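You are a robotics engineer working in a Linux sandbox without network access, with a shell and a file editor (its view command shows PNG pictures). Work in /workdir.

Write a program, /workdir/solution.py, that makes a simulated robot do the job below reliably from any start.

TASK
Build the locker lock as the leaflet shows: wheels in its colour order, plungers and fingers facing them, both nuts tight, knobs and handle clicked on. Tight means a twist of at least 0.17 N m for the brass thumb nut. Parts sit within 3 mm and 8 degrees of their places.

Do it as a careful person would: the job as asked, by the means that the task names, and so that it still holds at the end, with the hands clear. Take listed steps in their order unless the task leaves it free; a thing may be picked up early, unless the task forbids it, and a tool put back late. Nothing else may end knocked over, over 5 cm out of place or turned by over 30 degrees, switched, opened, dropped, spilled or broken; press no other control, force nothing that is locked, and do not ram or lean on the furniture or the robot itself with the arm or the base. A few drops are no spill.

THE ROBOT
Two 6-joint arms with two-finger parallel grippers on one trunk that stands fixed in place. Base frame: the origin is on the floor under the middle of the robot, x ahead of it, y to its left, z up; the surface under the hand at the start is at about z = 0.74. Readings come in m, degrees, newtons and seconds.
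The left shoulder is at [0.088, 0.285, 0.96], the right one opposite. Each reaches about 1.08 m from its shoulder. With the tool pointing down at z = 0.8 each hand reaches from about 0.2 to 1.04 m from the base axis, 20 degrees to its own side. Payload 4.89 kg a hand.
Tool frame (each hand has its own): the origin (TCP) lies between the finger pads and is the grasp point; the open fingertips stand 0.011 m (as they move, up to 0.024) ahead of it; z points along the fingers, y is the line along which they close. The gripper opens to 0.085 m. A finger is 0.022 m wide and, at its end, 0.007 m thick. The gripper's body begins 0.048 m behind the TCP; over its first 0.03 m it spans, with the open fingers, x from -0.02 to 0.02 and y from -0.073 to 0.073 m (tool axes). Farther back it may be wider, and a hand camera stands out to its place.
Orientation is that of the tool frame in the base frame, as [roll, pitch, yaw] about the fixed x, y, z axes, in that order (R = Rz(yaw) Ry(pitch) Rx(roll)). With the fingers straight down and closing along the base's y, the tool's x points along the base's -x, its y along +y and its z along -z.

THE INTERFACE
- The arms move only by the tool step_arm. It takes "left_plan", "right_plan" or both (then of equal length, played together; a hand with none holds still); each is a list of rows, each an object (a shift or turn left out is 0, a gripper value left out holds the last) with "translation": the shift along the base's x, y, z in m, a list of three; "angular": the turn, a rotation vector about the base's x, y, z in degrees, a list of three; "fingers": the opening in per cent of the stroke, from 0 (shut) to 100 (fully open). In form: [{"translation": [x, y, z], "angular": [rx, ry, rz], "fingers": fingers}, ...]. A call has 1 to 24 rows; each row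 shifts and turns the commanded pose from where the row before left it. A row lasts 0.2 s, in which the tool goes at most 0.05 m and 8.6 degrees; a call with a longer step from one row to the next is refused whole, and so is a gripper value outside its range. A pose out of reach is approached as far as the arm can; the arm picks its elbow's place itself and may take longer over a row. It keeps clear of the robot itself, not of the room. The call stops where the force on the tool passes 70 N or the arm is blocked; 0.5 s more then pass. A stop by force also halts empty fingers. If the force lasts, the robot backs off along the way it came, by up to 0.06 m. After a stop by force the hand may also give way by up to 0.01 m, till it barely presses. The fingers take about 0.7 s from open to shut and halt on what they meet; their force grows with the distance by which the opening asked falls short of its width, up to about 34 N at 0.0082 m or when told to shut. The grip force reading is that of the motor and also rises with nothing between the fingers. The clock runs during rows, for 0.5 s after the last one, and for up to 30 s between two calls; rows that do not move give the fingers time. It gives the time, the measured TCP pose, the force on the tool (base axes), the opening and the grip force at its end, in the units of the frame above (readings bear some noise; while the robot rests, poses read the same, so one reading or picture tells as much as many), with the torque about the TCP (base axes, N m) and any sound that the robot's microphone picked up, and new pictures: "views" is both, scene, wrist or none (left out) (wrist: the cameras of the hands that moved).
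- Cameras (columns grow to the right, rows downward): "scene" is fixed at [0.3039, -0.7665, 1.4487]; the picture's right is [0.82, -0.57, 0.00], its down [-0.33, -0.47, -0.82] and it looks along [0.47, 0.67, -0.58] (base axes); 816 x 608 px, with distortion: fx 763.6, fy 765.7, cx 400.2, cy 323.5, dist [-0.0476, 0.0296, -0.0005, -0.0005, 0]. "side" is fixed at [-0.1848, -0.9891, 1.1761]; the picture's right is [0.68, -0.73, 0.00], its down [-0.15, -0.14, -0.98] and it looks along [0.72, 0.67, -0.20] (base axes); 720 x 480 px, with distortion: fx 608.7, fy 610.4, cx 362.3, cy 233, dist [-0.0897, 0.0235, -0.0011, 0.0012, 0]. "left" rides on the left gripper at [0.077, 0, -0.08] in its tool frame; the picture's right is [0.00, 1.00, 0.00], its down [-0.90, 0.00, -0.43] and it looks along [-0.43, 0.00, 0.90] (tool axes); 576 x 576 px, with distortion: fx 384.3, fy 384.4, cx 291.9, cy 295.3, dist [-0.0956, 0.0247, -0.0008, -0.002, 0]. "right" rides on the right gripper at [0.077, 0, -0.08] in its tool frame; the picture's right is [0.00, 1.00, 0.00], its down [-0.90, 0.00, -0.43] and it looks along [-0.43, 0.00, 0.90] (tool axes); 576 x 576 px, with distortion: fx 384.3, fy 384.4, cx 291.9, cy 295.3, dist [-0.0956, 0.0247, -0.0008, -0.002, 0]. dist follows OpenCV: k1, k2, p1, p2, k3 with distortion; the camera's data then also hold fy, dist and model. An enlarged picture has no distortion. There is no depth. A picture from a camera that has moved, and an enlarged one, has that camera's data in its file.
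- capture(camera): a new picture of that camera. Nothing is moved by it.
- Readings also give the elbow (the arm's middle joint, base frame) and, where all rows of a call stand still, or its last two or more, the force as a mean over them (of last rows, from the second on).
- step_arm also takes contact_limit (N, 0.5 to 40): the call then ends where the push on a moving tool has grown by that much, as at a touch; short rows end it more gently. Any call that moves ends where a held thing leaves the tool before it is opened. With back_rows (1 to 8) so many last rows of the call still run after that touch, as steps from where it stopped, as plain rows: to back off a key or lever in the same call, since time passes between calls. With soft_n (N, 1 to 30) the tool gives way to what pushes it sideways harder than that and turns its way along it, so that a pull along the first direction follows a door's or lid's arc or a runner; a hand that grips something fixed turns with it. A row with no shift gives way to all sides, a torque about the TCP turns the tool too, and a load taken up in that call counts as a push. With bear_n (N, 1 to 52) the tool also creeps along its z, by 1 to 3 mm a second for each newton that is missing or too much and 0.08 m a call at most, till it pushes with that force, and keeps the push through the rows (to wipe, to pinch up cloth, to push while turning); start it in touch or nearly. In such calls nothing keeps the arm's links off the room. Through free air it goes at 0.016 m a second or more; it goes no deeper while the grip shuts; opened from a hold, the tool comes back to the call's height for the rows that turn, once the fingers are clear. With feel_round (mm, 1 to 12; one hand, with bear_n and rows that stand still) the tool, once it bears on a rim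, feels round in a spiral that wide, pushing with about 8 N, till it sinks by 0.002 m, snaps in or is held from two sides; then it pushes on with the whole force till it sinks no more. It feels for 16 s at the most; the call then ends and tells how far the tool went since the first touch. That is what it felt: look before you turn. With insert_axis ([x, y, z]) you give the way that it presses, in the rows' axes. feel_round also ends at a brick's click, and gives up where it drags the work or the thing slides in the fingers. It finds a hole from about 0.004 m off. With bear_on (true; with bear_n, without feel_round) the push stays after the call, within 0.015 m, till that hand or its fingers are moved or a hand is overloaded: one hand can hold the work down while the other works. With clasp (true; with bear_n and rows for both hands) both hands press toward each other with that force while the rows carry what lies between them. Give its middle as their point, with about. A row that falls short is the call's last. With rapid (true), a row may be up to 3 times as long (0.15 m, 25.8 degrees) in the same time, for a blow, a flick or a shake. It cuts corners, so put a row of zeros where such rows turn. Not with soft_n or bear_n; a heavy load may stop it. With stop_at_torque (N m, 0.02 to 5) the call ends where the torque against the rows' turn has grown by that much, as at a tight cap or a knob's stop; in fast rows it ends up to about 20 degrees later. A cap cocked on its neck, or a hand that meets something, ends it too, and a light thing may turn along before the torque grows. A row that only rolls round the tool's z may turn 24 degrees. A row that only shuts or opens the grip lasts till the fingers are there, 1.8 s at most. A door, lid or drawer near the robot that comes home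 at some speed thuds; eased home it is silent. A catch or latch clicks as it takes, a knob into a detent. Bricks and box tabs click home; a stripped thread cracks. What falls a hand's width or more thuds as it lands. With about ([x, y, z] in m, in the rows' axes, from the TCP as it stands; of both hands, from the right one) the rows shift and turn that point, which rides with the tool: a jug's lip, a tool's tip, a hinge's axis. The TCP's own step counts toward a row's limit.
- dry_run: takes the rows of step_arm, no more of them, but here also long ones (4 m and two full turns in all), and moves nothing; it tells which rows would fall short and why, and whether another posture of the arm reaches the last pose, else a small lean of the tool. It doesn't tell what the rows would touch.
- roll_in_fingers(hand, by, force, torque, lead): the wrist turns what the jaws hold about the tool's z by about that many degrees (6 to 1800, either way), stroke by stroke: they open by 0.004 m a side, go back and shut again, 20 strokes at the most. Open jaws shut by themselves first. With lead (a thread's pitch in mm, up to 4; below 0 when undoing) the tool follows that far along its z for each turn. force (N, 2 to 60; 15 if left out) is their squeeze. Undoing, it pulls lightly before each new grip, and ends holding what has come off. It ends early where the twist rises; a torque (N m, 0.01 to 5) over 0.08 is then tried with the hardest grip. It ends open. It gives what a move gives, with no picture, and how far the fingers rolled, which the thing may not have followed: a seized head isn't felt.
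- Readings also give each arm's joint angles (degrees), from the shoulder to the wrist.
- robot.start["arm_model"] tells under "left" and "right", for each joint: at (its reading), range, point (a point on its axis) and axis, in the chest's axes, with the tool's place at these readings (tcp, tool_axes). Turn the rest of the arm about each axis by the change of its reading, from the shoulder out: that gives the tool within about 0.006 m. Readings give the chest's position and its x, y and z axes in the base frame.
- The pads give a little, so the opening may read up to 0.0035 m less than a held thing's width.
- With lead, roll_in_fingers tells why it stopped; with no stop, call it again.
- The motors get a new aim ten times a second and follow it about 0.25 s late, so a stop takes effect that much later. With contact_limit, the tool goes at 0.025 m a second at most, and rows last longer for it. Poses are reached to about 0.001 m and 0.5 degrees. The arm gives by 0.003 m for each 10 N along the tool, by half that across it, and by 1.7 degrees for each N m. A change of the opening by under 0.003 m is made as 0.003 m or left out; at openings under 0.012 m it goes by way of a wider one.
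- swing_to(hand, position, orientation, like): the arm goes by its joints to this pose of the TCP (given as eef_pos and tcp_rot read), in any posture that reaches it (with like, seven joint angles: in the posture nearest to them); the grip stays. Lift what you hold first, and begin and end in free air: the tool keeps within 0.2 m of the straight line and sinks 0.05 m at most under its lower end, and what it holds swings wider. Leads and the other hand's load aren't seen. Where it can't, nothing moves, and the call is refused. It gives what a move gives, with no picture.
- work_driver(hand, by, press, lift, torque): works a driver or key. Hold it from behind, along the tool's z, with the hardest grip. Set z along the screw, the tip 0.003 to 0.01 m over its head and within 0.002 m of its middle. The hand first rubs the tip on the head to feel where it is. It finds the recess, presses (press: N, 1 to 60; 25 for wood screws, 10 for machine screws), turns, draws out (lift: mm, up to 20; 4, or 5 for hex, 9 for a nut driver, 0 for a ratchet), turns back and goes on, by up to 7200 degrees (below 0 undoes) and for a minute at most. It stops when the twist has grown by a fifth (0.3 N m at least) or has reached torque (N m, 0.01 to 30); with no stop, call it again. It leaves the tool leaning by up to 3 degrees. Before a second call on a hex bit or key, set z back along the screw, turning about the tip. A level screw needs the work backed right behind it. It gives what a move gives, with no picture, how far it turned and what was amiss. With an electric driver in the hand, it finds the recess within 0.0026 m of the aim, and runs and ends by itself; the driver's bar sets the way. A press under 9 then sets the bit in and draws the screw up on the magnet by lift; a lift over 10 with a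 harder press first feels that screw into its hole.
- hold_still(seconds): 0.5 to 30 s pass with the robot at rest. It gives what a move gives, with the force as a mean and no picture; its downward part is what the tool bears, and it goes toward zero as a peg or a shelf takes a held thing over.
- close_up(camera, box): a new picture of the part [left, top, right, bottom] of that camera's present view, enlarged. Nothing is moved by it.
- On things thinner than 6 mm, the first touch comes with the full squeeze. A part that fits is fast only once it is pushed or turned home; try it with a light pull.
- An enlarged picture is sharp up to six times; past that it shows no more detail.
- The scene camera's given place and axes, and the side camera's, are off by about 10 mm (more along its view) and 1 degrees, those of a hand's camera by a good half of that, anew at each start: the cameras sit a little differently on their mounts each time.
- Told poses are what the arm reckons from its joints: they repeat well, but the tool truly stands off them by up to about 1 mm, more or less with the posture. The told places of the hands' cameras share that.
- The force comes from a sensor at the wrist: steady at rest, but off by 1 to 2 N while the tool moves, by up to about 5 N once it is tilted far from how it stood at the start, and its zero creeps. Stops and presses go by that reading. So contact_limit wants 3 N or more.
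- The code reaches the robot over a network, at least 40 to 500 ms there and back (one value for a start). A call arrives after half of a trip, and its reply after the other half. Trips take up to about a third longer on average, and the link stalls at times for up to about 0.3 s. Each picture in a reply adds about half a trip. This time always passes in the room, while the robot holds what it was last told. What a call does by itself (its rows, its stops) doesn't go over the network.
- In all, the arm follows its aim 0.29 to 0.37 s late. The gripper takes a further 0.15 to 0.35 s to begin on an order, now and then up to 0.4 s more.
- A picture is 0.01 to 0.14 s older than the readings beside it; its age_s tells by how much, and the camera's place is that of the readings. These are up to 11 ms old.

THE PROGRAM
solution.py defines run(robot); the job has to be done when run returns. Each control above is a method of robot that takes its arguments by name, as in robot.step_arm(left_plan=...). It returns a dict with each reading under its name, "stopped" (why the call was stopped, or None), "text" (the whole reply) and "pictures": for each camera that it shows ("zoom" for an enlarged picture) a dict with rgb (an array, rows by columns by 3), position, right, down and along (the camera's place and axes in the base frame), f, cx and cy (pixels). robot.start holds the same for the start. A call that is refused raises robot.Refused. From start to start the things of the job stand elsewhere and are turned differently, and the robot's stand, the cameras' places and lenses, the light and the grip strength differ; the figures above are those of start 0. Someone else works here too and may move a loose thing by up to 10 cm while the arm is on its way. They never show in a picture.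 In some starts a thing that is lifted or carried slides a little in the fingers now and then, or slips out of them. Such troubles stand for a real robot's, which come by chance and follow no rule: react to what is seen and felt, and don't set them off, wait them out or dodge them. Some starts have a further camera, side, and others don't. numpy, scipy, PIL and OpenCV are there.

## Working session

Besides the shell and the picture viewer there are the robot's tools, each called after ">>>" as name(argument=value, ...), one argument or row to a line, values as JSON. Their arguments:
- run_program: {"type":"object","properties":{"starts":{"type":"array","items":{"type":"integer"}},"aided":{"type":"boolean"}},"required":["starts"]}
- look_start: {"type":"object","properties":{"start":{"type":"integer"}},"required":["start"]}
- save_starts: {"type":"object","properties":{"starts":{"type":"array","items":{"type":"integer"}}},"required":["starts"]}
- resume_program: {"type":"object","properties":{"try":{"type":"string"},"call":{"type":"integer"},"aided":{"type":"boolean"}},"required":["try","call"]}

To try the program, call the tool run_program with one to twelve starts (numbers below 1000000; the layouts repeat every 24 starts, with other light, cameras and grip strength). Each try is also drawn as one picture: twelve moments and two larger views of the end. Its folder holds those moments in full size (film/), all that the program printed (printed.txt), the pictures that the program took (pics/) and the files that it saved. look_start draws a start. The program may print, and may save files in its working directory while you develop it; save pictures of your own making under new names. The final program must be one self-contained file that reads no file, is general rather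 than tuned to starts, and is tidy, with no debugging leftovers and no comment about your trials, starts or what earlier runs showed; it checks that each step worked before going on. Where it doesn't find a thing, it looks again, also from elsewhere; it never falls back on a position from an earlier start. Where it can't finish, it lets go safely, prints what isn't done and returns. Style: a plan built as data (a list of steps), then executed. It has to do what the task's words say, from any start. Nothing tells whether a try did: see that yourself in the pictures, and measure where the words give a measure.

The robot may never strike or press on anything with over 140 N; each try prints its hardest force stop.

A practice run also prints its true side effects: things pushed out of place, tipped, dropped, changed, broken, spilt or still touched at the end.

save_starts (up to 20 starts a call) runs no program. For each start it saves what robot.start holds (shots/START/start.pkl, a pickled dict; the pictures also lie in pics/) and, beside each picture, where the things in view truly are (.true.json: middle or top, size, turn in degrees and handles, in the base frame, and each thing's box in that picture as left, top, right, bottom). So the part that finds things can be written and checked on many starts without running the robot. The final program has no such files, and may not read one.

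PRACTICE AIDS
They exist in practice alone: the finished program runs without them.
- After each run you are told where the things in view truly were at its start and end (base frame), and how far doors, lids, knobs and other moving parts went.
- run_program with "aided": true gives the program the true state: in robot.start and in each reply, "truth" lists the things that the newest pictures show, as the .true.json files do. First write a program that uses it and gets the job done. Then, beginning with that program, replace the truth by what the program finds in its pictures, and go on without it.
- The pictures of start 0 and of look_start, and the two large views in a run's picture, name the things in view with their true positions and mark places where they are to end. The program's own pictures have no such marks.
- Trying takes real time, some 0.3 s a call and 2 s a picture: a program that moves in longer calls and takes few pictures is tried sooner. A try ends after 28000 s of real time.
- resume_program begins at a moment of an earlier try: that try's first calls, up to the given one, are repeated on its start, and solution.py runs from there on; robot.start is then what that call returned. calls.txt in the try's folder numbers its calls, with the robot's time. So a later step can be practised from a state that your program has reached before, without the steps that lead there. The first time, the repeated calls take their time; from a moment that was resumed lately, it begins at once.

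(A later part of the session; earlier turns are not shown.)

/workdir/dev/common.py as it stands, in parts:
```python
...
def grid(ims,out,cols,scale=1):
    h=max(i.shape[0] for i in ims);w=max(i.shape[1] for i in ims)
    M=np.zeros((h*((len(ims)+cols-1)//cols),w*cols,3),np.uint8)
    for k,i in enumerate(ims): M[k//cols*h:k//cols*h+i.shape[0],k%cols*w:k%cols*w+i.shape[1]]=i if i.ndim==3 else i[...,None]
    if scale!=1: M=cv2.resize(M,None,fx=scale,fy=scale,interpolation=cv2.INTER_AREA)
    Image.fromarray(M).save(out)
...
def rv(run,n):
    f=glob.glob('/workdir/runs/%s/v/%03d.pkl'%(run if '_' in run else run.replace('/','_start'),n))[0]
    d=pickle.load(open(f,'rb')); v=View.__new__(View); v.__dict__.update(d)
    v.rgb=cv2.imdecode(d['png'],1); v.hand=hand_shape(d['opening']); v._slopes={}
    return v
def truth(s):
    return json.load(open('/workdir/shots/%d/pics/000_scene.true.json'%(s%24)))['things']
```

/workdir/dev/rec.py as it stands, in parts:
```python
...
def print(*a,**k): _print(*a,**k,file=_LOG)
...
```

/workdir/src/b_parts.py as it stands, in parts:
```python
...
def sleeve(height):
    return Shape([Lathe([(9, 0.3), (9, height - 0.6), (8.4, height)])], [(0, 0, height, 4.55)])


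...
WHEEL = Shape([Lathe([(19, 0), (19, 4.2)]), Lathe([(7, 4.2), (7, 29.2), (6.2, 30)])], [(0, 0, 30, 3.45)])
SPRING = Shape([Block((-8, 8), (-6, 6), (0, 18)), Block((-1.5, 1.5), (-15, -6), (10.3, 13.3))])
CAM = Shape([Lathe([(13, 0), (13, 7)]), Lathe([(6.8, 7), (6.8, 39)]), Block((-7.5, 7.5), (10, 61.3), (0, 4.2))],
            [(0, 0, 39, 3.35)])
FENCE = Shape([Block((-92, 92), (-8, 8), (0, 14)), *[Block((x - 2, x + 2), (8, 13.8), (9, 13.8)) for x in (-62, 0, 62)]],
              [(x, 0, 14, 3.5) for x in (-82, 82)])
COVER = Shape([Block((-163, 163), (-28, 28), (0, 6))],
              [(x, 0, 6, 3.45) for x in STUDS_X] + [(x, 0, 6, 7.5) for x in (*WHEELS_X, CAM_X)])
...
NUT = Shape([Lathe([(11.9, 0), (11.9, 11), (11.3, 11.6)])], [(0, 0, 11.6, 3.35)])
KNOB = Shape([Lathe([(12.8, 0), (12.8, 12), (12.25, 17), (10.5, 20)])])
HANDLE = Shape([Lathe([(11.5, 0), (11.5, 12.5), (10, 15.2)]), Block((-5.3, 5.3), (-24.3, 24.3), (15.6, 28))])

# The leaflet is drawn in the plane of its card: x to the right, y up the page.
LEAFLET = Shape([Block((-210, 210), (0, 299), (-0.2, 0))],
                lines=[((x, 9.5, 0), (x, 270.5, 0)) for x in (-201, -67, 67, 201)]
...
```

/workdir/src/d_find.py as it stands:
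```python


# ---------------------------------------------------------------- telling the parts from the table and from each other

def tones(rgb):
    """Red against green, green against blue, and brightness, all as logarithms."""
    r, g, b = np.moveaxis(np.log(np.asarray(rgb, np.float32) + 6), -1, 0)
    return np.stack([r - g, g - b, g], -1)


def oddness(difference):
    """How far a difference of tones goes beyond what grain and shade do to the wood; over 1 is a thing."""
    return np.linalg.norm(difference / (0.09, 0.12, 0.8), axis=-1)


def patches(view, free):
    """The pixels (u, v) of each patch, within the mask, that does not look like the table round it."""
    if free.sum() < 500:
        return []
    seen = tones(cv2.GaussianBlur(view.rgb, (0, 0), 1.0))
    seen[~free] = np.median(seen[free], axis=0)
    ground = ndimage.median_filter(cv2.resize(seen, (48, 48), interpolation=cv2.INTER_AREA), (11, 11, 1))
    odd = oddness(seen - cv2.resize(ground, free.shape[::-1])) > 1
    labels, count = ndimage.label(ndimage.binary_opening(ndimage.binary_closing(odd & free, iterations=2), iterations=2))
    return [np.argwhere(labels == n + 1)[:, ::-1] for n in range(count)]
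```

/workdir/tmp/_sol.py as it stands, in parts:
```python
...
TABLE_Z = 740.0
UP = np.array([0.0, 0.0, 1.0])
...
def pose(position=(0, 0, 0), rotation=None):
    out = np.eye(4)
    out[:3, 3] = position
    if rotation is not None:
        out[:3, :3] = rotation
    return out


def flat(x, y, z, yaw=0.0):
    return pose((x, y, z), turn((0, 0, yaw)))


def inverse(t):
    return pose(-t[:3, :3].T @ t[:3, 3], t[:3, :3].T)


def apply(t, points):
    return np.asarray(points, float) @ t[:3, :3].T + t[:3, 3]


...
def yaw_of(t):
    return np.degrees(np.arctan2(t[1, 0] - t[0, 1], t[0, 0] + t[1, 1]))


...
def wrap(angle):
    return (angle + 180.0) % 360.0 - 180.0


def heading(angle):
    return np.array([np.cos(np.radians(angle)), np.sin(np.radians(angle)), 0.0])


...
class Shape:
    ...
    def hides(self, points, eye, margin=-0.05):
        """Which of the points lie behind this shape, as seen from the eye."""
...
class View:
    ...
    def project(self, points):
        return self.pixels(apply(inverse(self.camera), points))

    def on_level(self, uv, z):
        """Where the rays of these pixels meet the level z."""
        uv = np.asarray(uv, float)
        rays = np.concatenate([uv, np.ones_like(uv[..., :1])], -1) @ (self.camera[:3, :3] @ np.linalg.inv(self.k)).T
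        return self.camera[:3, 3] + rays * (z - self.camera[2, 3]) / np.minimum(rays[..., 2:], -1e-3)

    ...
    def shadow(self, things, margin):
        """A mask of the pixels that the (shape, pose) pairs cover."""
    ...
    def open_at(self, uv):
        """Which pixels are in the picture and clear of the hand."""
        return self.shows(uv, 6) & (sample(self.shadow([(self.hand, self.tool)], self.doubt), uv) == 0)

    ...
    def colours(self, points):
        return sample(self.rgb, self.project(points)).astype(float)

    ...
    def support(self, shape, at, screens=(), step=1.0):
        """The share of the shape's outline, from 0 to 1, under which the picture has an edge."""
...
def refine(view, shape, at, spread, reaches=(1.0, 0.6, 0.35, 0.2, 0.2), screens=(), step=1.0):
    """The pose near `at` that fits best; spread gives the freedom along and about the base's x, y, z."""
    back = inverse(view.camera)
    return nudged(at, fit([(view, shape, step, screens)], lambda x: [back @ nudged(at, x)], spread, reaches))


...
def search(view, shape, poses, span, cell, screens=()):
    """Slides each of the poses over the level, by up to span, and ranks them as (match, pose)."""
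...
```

```bash
cd /workdir && python3 - <<'EOF'
p='src/b_parts.py'; s=open(p).read()
s=s.replace('''
# The leaflet is drawn''','''

@dataclass(eq=False)
class Kind:
    """What is known of one sort of part."""
    name: str
    shape: Shape
    tone: tuple  # its colour less the table's, see tones()
    period: float = 360.0  # the turn after which its outline repeats; 0 if it is round
    mark: tuple = None  # what shows the turn of a round part: (bearing, inner radius, outer radius, height)
    rests_at: float = TABLE_Z


KINDS = {kind.name: kind for kind in [
    Kind("spacer", sleeve(20), (0.46, 0.37, -0.35), period=0),
    Kind("collar", sleeve(9), (-0.14, -0.24, 0.35), period=0),
    Kind("red wheel", WHEEL, (0.88, -0.26, -1.0), period=0, mark=(54, 15.3, 18.2, 4.2)),
    Kind("yellow wheel", WHEEL, (0.09, 0.67, 0.0), period=0, mark=(270, 15.3, 18.2, 4.2)),
    Kind("blue wheel", WHEEL, (-0.6, -0.75, -0.5), period=0, mark=(126, 15.3, 18.2, 4.2)),
    Kind("click spring", SPRING, (-0.61, 0.06, -0.3)),
    Kind("cam", CAM, (-0.09, -0.16, -0.1)),
    Kind("fence", FENCE, (0.15, 0.85, -0.25)),
    Kind("cover", COVER, (-0.9, -0.25, 0.0), rests_at=TABLE_Z + 14),
    Kind("nut", NUT, (0.14, 0.75, -0.1), period=0),
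    Kind("handle", HANDLE, (-0.09, -0.16, 0.0), period=180),
    Kind("knob", KNOB, (-0.1, -0.22, -1.0), period=0, mark=(90, 4.5, 9.5, 20)),
]}

# The leaflet is drawn''')
open(p,'w').write(s)
EOF
cat >> src/d_find.py <<'EOF'


def turned_to_mark(view, kind, at):
    """The pose of a round part, turned to where its notch or line is seen; None if that is out of sight."""
    angle, inner, outer, height = kind.mark
    angles = np.arange(360)
    ring = np.array([np.outer(np.linspace(inner, outer, 6), heading(a)) for a in angles]) + height * UP
    eye = apply(inverse(at), view.camera[:3, 3])
    points = apply(at, ring)
    hidden = kind.shape.hides(ring.reshape(-1, 3) + 1.3 * UP, eye, 0.8).reshape(360, -1) | ~view.open_at(view.project(points))
    clear = ~hidden.any(1)
    if clear.sum() < 90:
        return None
    seen = tones(view.colours(points))
    odd = np.linalg.norm((seen - np.median(seen[clear], axis=(0, 1))) * (1, 1, 0.7), axis=2)
    odd = np.clip((odd - 0.12) / 0.15, 0, 1).mean(1) * clear
    peak = ndimage.uniform_filter1d(odd, 15, mode="wrap") - ndimage.uniform_filter1d(odd, 61, mode="wrap")
    near = peak.argmax() + np.arange(-18, 19)
    if peak.max() < 0.3 or not clear[near[8:-8] % 360].all():
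        return None
    return at @ flat(0, 0, 0, np.average(near, weights=odd[near % 360]) - angle)


def settle(view, kind, spot, span):
    """The best fitting pose of a part that stands within span of a spot, with its support."""
    shape = kind.shape
    cell = float(np.clip(shape.radius / 40, 0.5, 1.2))
    yaws = np.arange(0, kind.period or 1, 360 / np.ceil(shape.radius * 3 / cell / 4) / 4)
    poses = [flat(*spot[:2], kind.rests_at, yaw) @ pose(-shape.middle * (1, 1, 0)) for yaw in yaws]
    ranked = [at for _, at in search(view, shape, poses, span, cell)]
    starts = ranked[:1] + [at for at in ranked if abs(wrap(yaw_of(at) - yaw_of(ranked[0]))) > 150][:1]
    fits = [refine(view, shape, at, (3, 3, 0, 0, 0, 5 if kind.period else 0)) for at in starts]
    return [(view.support(shape, at), at) for at in fits]
EOF
cd dev; cat > d11.py <<'EOF'
from common import *
import time
ims=[];rows=[]
for s in map(int,sys.argv[1:]):
    o=pickle.load(open('/workdir/runs/007_start%d/out.pkl'%s,'rb'));tr=truth(s)
    for n in [k for k in o if isinstance(k,int)]:
        t0=time.time()
        z=rv('007/%d'%s,n);v=rv('007/%d'%s,o[n][0]);P=v.on_level(o[n][1],750);m=P.mean(0)
        d=[np.hypot(*(np.array(t['centre'][:2])*1000-m[:2])) for t in tr]
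        T=tr[np.argmin(d)] if min(d)<22 else None
        t=tones(cv2.GaussianBlur(z.rgb,(0,0),2)); mask=np.zeros(t.shape[:2],np.uint8)
        cv2.fillConvexPoly(mask,cv2.convexHull(z.project(P).astype(np.int32)),1)
        wood=np.median(t[mask==0],0); odd=(oddness(t-wood)>1)&(mask>0)
        if not odd.any(): continue
        tone=np.median((t-wood)[odd],0)
        res=[]
        for k in KINDS.values():
            if k.name=='cover' or np.linalg.norm((tone-k.tone)*(1,1,.35))>0.3: continue
            for sup,at in settle(z,k,m,8+k.shape.radius/4):
                sh=z.shadow([(k.shape,at)],0.7)>0
                res.append((k.name,round(sup,2),round(sh[odd].mean(),2),round(odd[sh].mean(),2),at))
        res.sort(key=lambda r:-r[1]*r[2])
        line='%d/%d %s'%(s,n,T['name'][-12:] if T else '?')
        if res:
            k=KINDS[res[0][0]];at=res[0][4]
            if k.mark:
                a2=turned_to_mark(z,k,at)
                if a2 is None: line+=' NOMARK'
                else: at=a2
            if T: line+=' err %s %s'%(apply(at,k.shape.middle)[:2]-1000*np.array(T['centre'][:2]),round(wrap(yaw_of(at)-T['yaw'])) if k.period or k.mark else '')
        print(line,' | '.join('%s %s %s %s'%r[:4] for r in res[:3]),'%.1fs'%(time.time()-t0))
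EOF
(python3 d11.py 2 13 > ../tmp/a.txt &  python3 d11.py 4 18 > ../tmp/b.txt; wait); cat ../tmp/a.txt | cut -c1-150
```

```text
2/6 ? nut 0.9 1.0 0.88 | yellow wheel 0.19 0.99 0.41 | fence 0.06 0.15 0.05 1.6s
2/7 ? knob 0.83 1.0 0.83 | handle 0.28 0.94 0.65 | cam 0.11 0.97 0.39 0.6s
2/8 ? nut 0.94 1.0 0.89 | yellow wheel 0.21 0.88 0.38 | fence 0.28 0.0 0.0 1.4s
2/9 white collar err [-0.54  0.18]  collar 0.91 1.0 0.81 | handle 0.15 1.0 0.23 | handle 0.15 1.0 0.23 0.7s
2/10 white collar err [-0.15  0.05]  collar 0.83 1.0 0.78 | handle 0.25 1.0 0.21 | handle 0.21 1.0 0.21 0.7s
2/12 ? handle 0.65 0.97 0.57 | cam 0.31 0.86 0.32 | cam 0.27 0.89 0.34 0.7s
2/13  number knob err [ 1.28 -0.02] 1 knob 0.86 1.0 0.8 | handle 0.26 0.93 0.5 | cam 0.18 0.95 0.37 0.7s
2/14 click spring err [0.   0.21] 1 click spring 0.85 1.0 0.78 | click spring 0.76 1.0 0.76 0.4s
2/15 el latch cam err [1.16 0.23] 1 cam 0.82 1.0 0.75 | cam 0.26 0.84 0.65 | handle 0.2 0.47 0.61 0.9s
2/16  number knob err [1.21 0.03] 0 knob 0.83 1.0 0.85 | handle 0.33 0.87 0.5 | cam 0.2 0.97 0.43 1.5s
2/18 ? nut 0.98 1.0 0.89 | yellow wheel 0.15 1.0 0.44 | fence 0.08 0.9 0.19 1.8s
2/19 range spacer err [1.   0.46]  spacer 0.96 1.0 0.94 0.1s
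2/20 ? nut 0.9 1.0 0.91 | yellow wheel 0.17 1.0 0.45 | fence 0.26 0.02 0.0 1.6s
2/22  number knob err [0.65 0.18] -1 knob 0.89 1.0 0.8 | handle 0.28 0.98 0.57 | handle 0.25 0.97 0.56 1.1s
2/23  number knob err [0.56 0.43] 0 knob 0.83 1.0 0.81 0.3s
2/24 range spacer err [ 0.87 -0.2 ]  spacer 0.94 0.99 0.94 0.1s
2/25 ? nut 0.92 1.0 0.89 | yellow wheel 0.14 1.0 0.44 | fence 0.03 0.06 0.01 2.3s
2/26 range spacer err [0.44 0.88]  spacer 0.99 0.99 0.96 0.1s
2/27 ? NOMARK knob 0.84 1.0 0.55 0.3s
2/29 ? nut 0.9 1.0 0.9 | yellow wheel 0.21 1.0 0.41 | fence 0.07 0.14 0.05 3.6s
2/30 range spacer err [0.4  0.12]  spacer 0.97 1.0 0.95 0.1s
2/31 ? knob 0.85 1.0 0.8 0.1s
2/37 white collar err [-0.31  0.93]  collar 0.88 1.0 0.83 | handle 0.16 1.0 0.31 | cam 0.06 0.98 0.19 0.7s
2/38 click spring err [-0.44  0.18] 0 click spring 0.78 1.0 0.81 | click spring 0.68 0.99 0.79 0.3s
2/39 ss fence bar err [-0.79  0.24] 0 fence 0.95 0.99 0.97 | fence 0.82 0.97 0.97 | nut 0.2 0.12 0.84 1.3s
2/40 ? nut 0.94 1.0 0.89 | yellow wheel 0.19 1.0 0.44 | fence 0.3 0.0 0.0 1.3s
2/41 white collar err [-0.79  0.57]  collar 0.92 1.0 0.8 | handle 0.15 1.0 0.22 | handle 0.13 1.0 0.22 0.7s
2/42 e code wheel err [-0.37  1.29] -1 blue wheel 0.94 1.0 0.94 0.2s
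2/43 white collar err [-0.54  0.4 ]  collar 0.86 1.0 0.83 | handle 0.24 1.0 0.22 | handle 0.24 1.0 0.22 0.7s
2/45 ? handle 0.73 0.7 0.14 | cam 0.17 1.0 0.18 | cam 0.13 1.0 0.15 1.2s
2/46 click spring err [0.05 0.62] 0 click spring 0.86 1.0 0.74 | click spring 0.71 0.98 0.73 0.5s
2/47 ? handle 0.36 1.0 0.02 | cam 0.26 1.0 0.01 | collar 0.23 1.0 0.06 0.7s
2/48 el latch cam err [0.75 0.48] 0 cam 0.85 1.0 0.29 | cam 0.29 0.91 0.27 | knob 0.39 0.58 0.39 0.8s
2/49 d code wheel err [-0.06  0.77] 1 red wheel 0.91 1.0 0.97 0.2s
2/50 white collar err [0.28 1.08]  collar 0.95 1.0 0.79 | cam 0.13 1.0 0.2 | handle 0.11 1.0 0.21 1.1s
2/51 click spring err [-0.09  0.33] -1 click spring 0.89 1.0 0.83 | click spring 0.83 1.0 0.81 0.4s
2/52 ss fence bar err [-0.38  0.39] 0 fence 0.97 1.0 0.96 | fence 0.8 0.99 0.96 | yellow wheel 0.15 0.19 0.72 1.4s
2/54 ? handle 0.16 1.0 0.0 | cam 0.01 1.0 0.0 | cam 0.03 0.0 0.0 0.8s
2/55 d code wheel NOMARK err [-0.5   0.23] 84 red wheel 0.97 1.0 0.96 0.1s
2/56 w code wheel err [-0.42  1.25] 1 yellow wheel 0.92 1.0 0.93 | nut 0.33 0.53 0.99 | fence 0.05 0.35 0.14 1.4s
2/57 click spring err [-1.27  0.9 ] 1 click spring 0.87 1.0 0.8 | click spring 0.73 1.0 0.82 0.4s
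2/59 white collar err [-0.23  0.49]  collar 0.95 1.0 0.74 | handle 0.16 1.0 0.28 | cam 0.14 1.0 0.19 0.6s
2/60 w code wheel err [-0.78  0.92] 0 yellow wheel 0.86 1.0 0.93 | nut 0.26 0.52 0.99 | fence 0.08 0.49 0.22 1.5s
2/61 click spring err [-0.42 -0.03] 0 click spring 0.83 1.0 0.75 | click spring 0.73 0.97 0.73 0.3s
2/62 click spring err [-1.16  0.53] 1 click spring 0.84 1.0 0.78 | click spring 0.66 0.99 0.79 0.8s
2/63 white collar err [-0.51  0.27]  collar 0.88 1.0 0.74 | handle 0.25 0.82 0.17 | handle 0.25 0.82 0.17 0.8s
2/64 e code wheel err [-0.5   0.94] 2 blue wheel 0.92 1.0 0.95 0.1s
13/6 ? handle 0.81 1.0 0.6 | handle 0.41 0.85 0.54 | cam 0.27 0.86 0.4 0.6s
13/7 click spring err [0.53 0.18] 1 click spring 0.79 1.0 0.76 | click spring 0.64 0.99 0.76 0.3s
13/8  number knob err [ 1.69 -0.81] 0 knob 0.88 1.0 0.75 0.1s
13/10  number knob err [ 1.01 -1.1 ] -1 knob 0.91 1.0 0.77 | handle 0.35 0.99 0.55 | handle 0.3 0.98 0.53 0.6s
13/11 ? knob 0.99 1.0 0.81 | handle 0.35 0.96 0.53 | handle 0.27 0.95 0.52 0.6s
13/12 ? nut 0.92 1.0 0.89 | yellow wheel 0.12 1.0 0.43 | fence 0.09 0.84 0.29 1.2s
13/13 el latch cam err [-0.19  0.18] 0 cam 0.79 1.0 0.74 | handle 0.36 0.61 0.68 | cam 0.23 0.82 0.62 0.6s
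13/14 white collar err [1.03 0.26]  collar 0.92 1.0 0.81 | handle 0.16 1.0 0.32 | handle 0.11 1.0 0.26 0.7s
13/15 ? nut 0.93 1.0 0.87 | yellow wheel 0.11 1.0 0.42 | fence 0.05 0.01 0.0 1.3s
13/16 range spacer err [ 0.56 -0.6 ]  spacer 0.92 0.99 0.97 0.1s
13/17 range spacer err [ 1.23 -0.93]  spacer 0.98 0.84 0.96 0.1s
13/18 ? handle 0.8 1.0 0.04 | handle 0.4 1.0 0.04 | collar 0.32 0.81 0.12 0.7s
13/19 ? handle 0.72 1.0 0.26 | cam 0.51 1.0 0.21 | handle 0.42 0.89 0.23 0.7s
13/21  number knob err [ 0.86 -0.67] -1 knob 0.86 1.0 0.84 | handle 0.33 0.93 0.61 | handle 0.28 0.9 0.52 0.7s
13/22 ? knob 0.82 1.0 0.81 | cam 0.23 0.99 0.44 | cam 0.17 0.86 0.64 0.5s
13/23 ? nut 0.99 0.99 0.92 | yellow wheel 0.25 1.0 0.39 | fence 0.04 0.71 0.21 1.4s
13/24 range spacer err [ 1.33 -0.67]  spacer 0.92 0.96 0.97 0.1s
13/26 ? handle 0.74 0.99 0.66 | cam 0.32 0.84 0.4 | cam 0.3 0.84 0.36 0.6s
13/27  number knob err [ 1.69 -0.29] -2 knob 0.88 1.0 0.78 0.1s
13/33 white collar err [ 0.13 -0.15]  collar 0.82 1.0 0.85 | handle 0.13 1.0 0.32 | cam 0.05 1.0 0.21 0.6s
13/34 d code wheel err [-0.45 -0.58] -1 red wheel 0.84 1.0 0.96 0.1s
13/35 white collar err [ 0.01 -0.64]  collar 0.86 1.0 0.86 | cam 0.13 0.92 0.23 | handle 0.12 0.99 0.34 0.6s
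13/36 click spring err [-0.43 -0.44] -1 click spring 0.79 1.0 0.77 | click spring 0.66 0.97 0.75 0.4s
13/38 el latch cam err [-0.62 -0.54] 0 cam 0.93 1.0 0.68 | handle 0.38 0.6 0.62 | cam 0.27 0.79 0.56 0.6s
13/39 e code wheel err [0.66 0.03] -1 blue wheel 0.83 1.0 0.98 0.1s
13/40 white collar err [ 0.65 -0.49]  collar 0.95 1.0 0.85 | handle 0.19 1.0 0.31 | cam 0.16 0.98 0.2 0.6s
13/41 ? nut 0.94 1.0 0.9 | yellow wheel 0.2 1.0 0.43 | fence 0.04 0.81 0.2 1.3s
13/42 range spacer err [ 0.34 -1.01]  spacer 0.98 1.0 0.94 0.1s
13/43 white collar err [0.95 0.49]  collar 0.86 1.0 0.84 | handle 0.13 1.0 0.33 | cam 0.1 0.98 0.23 0.7s
13/44 d code wheel err [ 0.35 -0.02] 0 red wheel 0.95 1.0 0.95 0.1s
13/45 click spring err [0.21 0.14] -1 click spring 0.78 1.0 0.75 | click spring 0.67 0.99 0.74 0.4s
13/47 white collar err [ 1.18 -1.47]  collar 0.97 1.0 0.8 | handle 0.26 1.0 0.44 | cam 0.24 1.0 0.43 0.7s
13/48 e code wheel err [ 1.25 -0.8 ] 1 blue wheel 0.96 1.0 0.95 0.1s
13/49 w code wheel NOMARK err [ 0.69 -0.02] -131 yellow wheel 0.86 1.0 0.95 | nut 0.29 0.5 0.99 | fence 0.07 0.51 0.26 1.5s
13/50 white collar err [ 1.33 -0.58]  collar 0.9 1.0 0.84 | cam 0.11 1.0 0.18 | cam 0.1 1.0 0.17 0.8s
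13/51 click spring err [ 9.36 -1.84] -180 click spring 0.81 0.53 0.82 | click spring 0.72 0.47 0.86 0.4s
13/53 white collar err [ 0.41 -0.27]  collar 0.89 1.0 0.77 | handle 0.14 1.0 0.29 | cam 0.09 1.0 0.19 0.7s
13/54 d code wheel err [-0.19 -0.8 ] -3 red wheel 0.93 1.0 0.94 0.1s
13/55 white collar err [ 0.21 -0.89]  collar 0.85 1.0 0.85 | handle 0.18 1.0 0.32 | cam 0.14 1.0 0.21 0.7s
13/56 click spring err [-0.21 -0.49] 0 click spring 0.88 1.0 0.8 | click spring 0.78 1.0 0.78 0.4s
13/57 click spring err [-0.67 -1.27] 0 click spring 0.78 1.0 0.81 | click spring 0.69 0.98 0.78 0.4s
13/58 click spring err [-0.06 -0.54] 1 click spring 0.87 1.0 0.81 | click spring 0.68 0.99 0.82 0.4s
13/59 ss fence bar err [-0.23 -0.83] 0 fence 0.96 1.0 0.95 | fence 0.81 0.99 0.96 | yellow wheel 0.15 0.2 0.72 1.5s
```

```bash
cd /workdir/dev; (python3 d11.py 1 3 > ../tmp/c.txt &  python3 d11.py 5 14 > ../tmp/d.txt; wait); python3 - <<'EOF'
import re
for f in 'bcd':
    for l in open('/workdir/tmp/%s.txt'%f):
        m=re.findall(r'([a-z ]+?) ([01]\.\d+) ([01]\.\d+) ([01]\.\d+)',l)
        y=re.search(r'\] (-?\d+) ',l)
        bad=not m or float(m[0][1])<0.72 or (len(m)>1 and float(m[0][1])-float(m[1][1])<0.07) or (y and abs(int(y.group(1)))>2) or 'NOMARK' in l
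        if bad: print(l.strip()[:140])
EOF
```

```text
4/7 d code wheel err [-0.47  1.14] -3 red wheel 0.9 1.0 0.96 0.2s
4/11 ? handle 0.7 1.0 0.63 | cam 0.22 0.78 0.32 | cam 0.2 0.72 0.35 1.8s
4/38 click spring err [1.46 1.12] 1 click spring 0.7 1.0 0.82 | click spring 0.6 0.98 0.78 0.3s
4/39 click spring err [1.68 0.37] -1 click spring 0.82 1.0 0.84 | click spring 0.76 1.0 0.82 0.4s
4/57 click spring err [0.83 0.89] 2 click spring 0.7 1.0 0.75 | click spring 0.56 0.97 0.73 0.3s
18/7 ?  0.1s
18/10  number knob err [1.11 0.83] -3 knob 0.83 1.0 0.73 0.1s
18/12 ?  0.0s
18/16 ? cam 0.02 1.0 0.0 | cam 0.17 0.0 0.0 0.4s
18/17  number knob err [0.46 0.79] -3 knob 0.79 1.0 0.75 0.1s
18/18 ? NOMARK knob 0.77 1.0 0.19 0.1s
18/44 ? cam 0.61 1.0 0.07 | handle 0.19 1.0 0.09 | handle 0.19 1.0 0.09 0.7s
18/51 ? cam 0.05 1.0 0.05 | cam 0.04 0.0 0.0 0.5s
1/8 ? cam 0.56 1.0 0.09 | collar 0.33 1.0 0.42 | handle 0.24 0.84 0.13 0.7s
1/19 ?  0.0s
1/26 ? cam 0.63 1.0 0.14 | handle 0.32 1.0 0.22 | cam 0.17 1.0 0.16 0.6s
1/34 ? cam 0.55 1.0 0.11 | handle 0.29 0.87 0.13 | cam 0.17 0.96 0.09 0.6s
1/41 w code wheel NOMARK err [ 0.36 -0.45] 159 yellow wheel 0.86 1.0 0.93 | nut 0.22 0.46 0.91 | fence 0.0 0.0 0.0 1.3s
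1/42 ss fence bar err [ 0.23 -0.56] 0 fence 0.9 0.99 0.95 | fence 0.85 0.99 0.93 | nut 0.2 0.13 0.87 1.4s
1/54 w code wheel NOMARK err [0.44 0.23] 159 yellow wheel 0.94 1.0 0.51 | nut 0.31 0.77 0.8 | fence 0.03 0.11 0.03 1.3s
1/61 ? cam 0.01 1.0 0.01 | cam 0.04 0.0 0.0 0.5s
3/9 ? cam 0.35 0.85 0.41 | cam 0.24 0.53 0.26 | handle 0.33 0.29 0.18 0.7s
3/13 e code wheel NOMARK err [1.38 0.37] 108 blue wheel 0.89 1.0 0.96 0.1s
3/40 ? cam 0.29 1.0 0.36 | cam 0.26 0.86 0.31 | handle 0.22 0.29 0.13 0.7s
3/44 click spring err [ 1.38 -0.87] 0 click spring 0.71 1.0 0.78 | click spring 0.64 0.96 0.75 0.3s
3/47 ? cam 0.65 1.0 0.1 | collar 0.33 1.0 0.32 | cam 0.2 1.0 0.08 0.7s
3/56 w code wheel NOMARK err [ 2.11 -3.76] -39 yellow wheel 0.96 1.0 0.79 | nut 0.26 0.59 0.96 | fence 0.06 0.45 0.16 1.4s
3/58 d code wheel NOMARK err [ 6.76 -4.13] -115 red wheel 0.95 1.0 0.96 0.1s
3/60 w code wheel NOMARK err [-0.06  0.59] -39 yellow wheel 0.95 1.0 0.94 | nut 0.28 0.48 0.95 0.1s
5/49 e code wheel err [1.26 1.07] 67 blue wheel 0.83 1.0 0.96 0.1s
14/45 ? fence 0.63 1.0 0.55 | fence 0.57 1.0 0.55 | yellow wheel 0.13 0.47 0.68 1.4s
14/46 click spring err [1.52 0.76] 1 click spring 0.91 1.0 0.75 | click spring 0.87 1.0 0.73 0.4s
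14/52 ? fence 0.93 1.0 0.75 | fence 0.88 1.0 0.74 | yellow wheel 0.09 0.31 0.7 1.3s
```

```bash
cd /workdir/dev; python3 - <<'EOF'
from common import *
grid([cv2.resize(rv('007/%d'%s,n).rgb,(330,330),interpolation=cv2.INTER_AREA) for s,n in ((5,49),(1,41),(1,54),(3,13),(3,56),(3,58),(3,60),(14,46),(4,39),(4,38))],'/workdir/tmp/m1.png',5)
EOF
```

```text
(no output)
```

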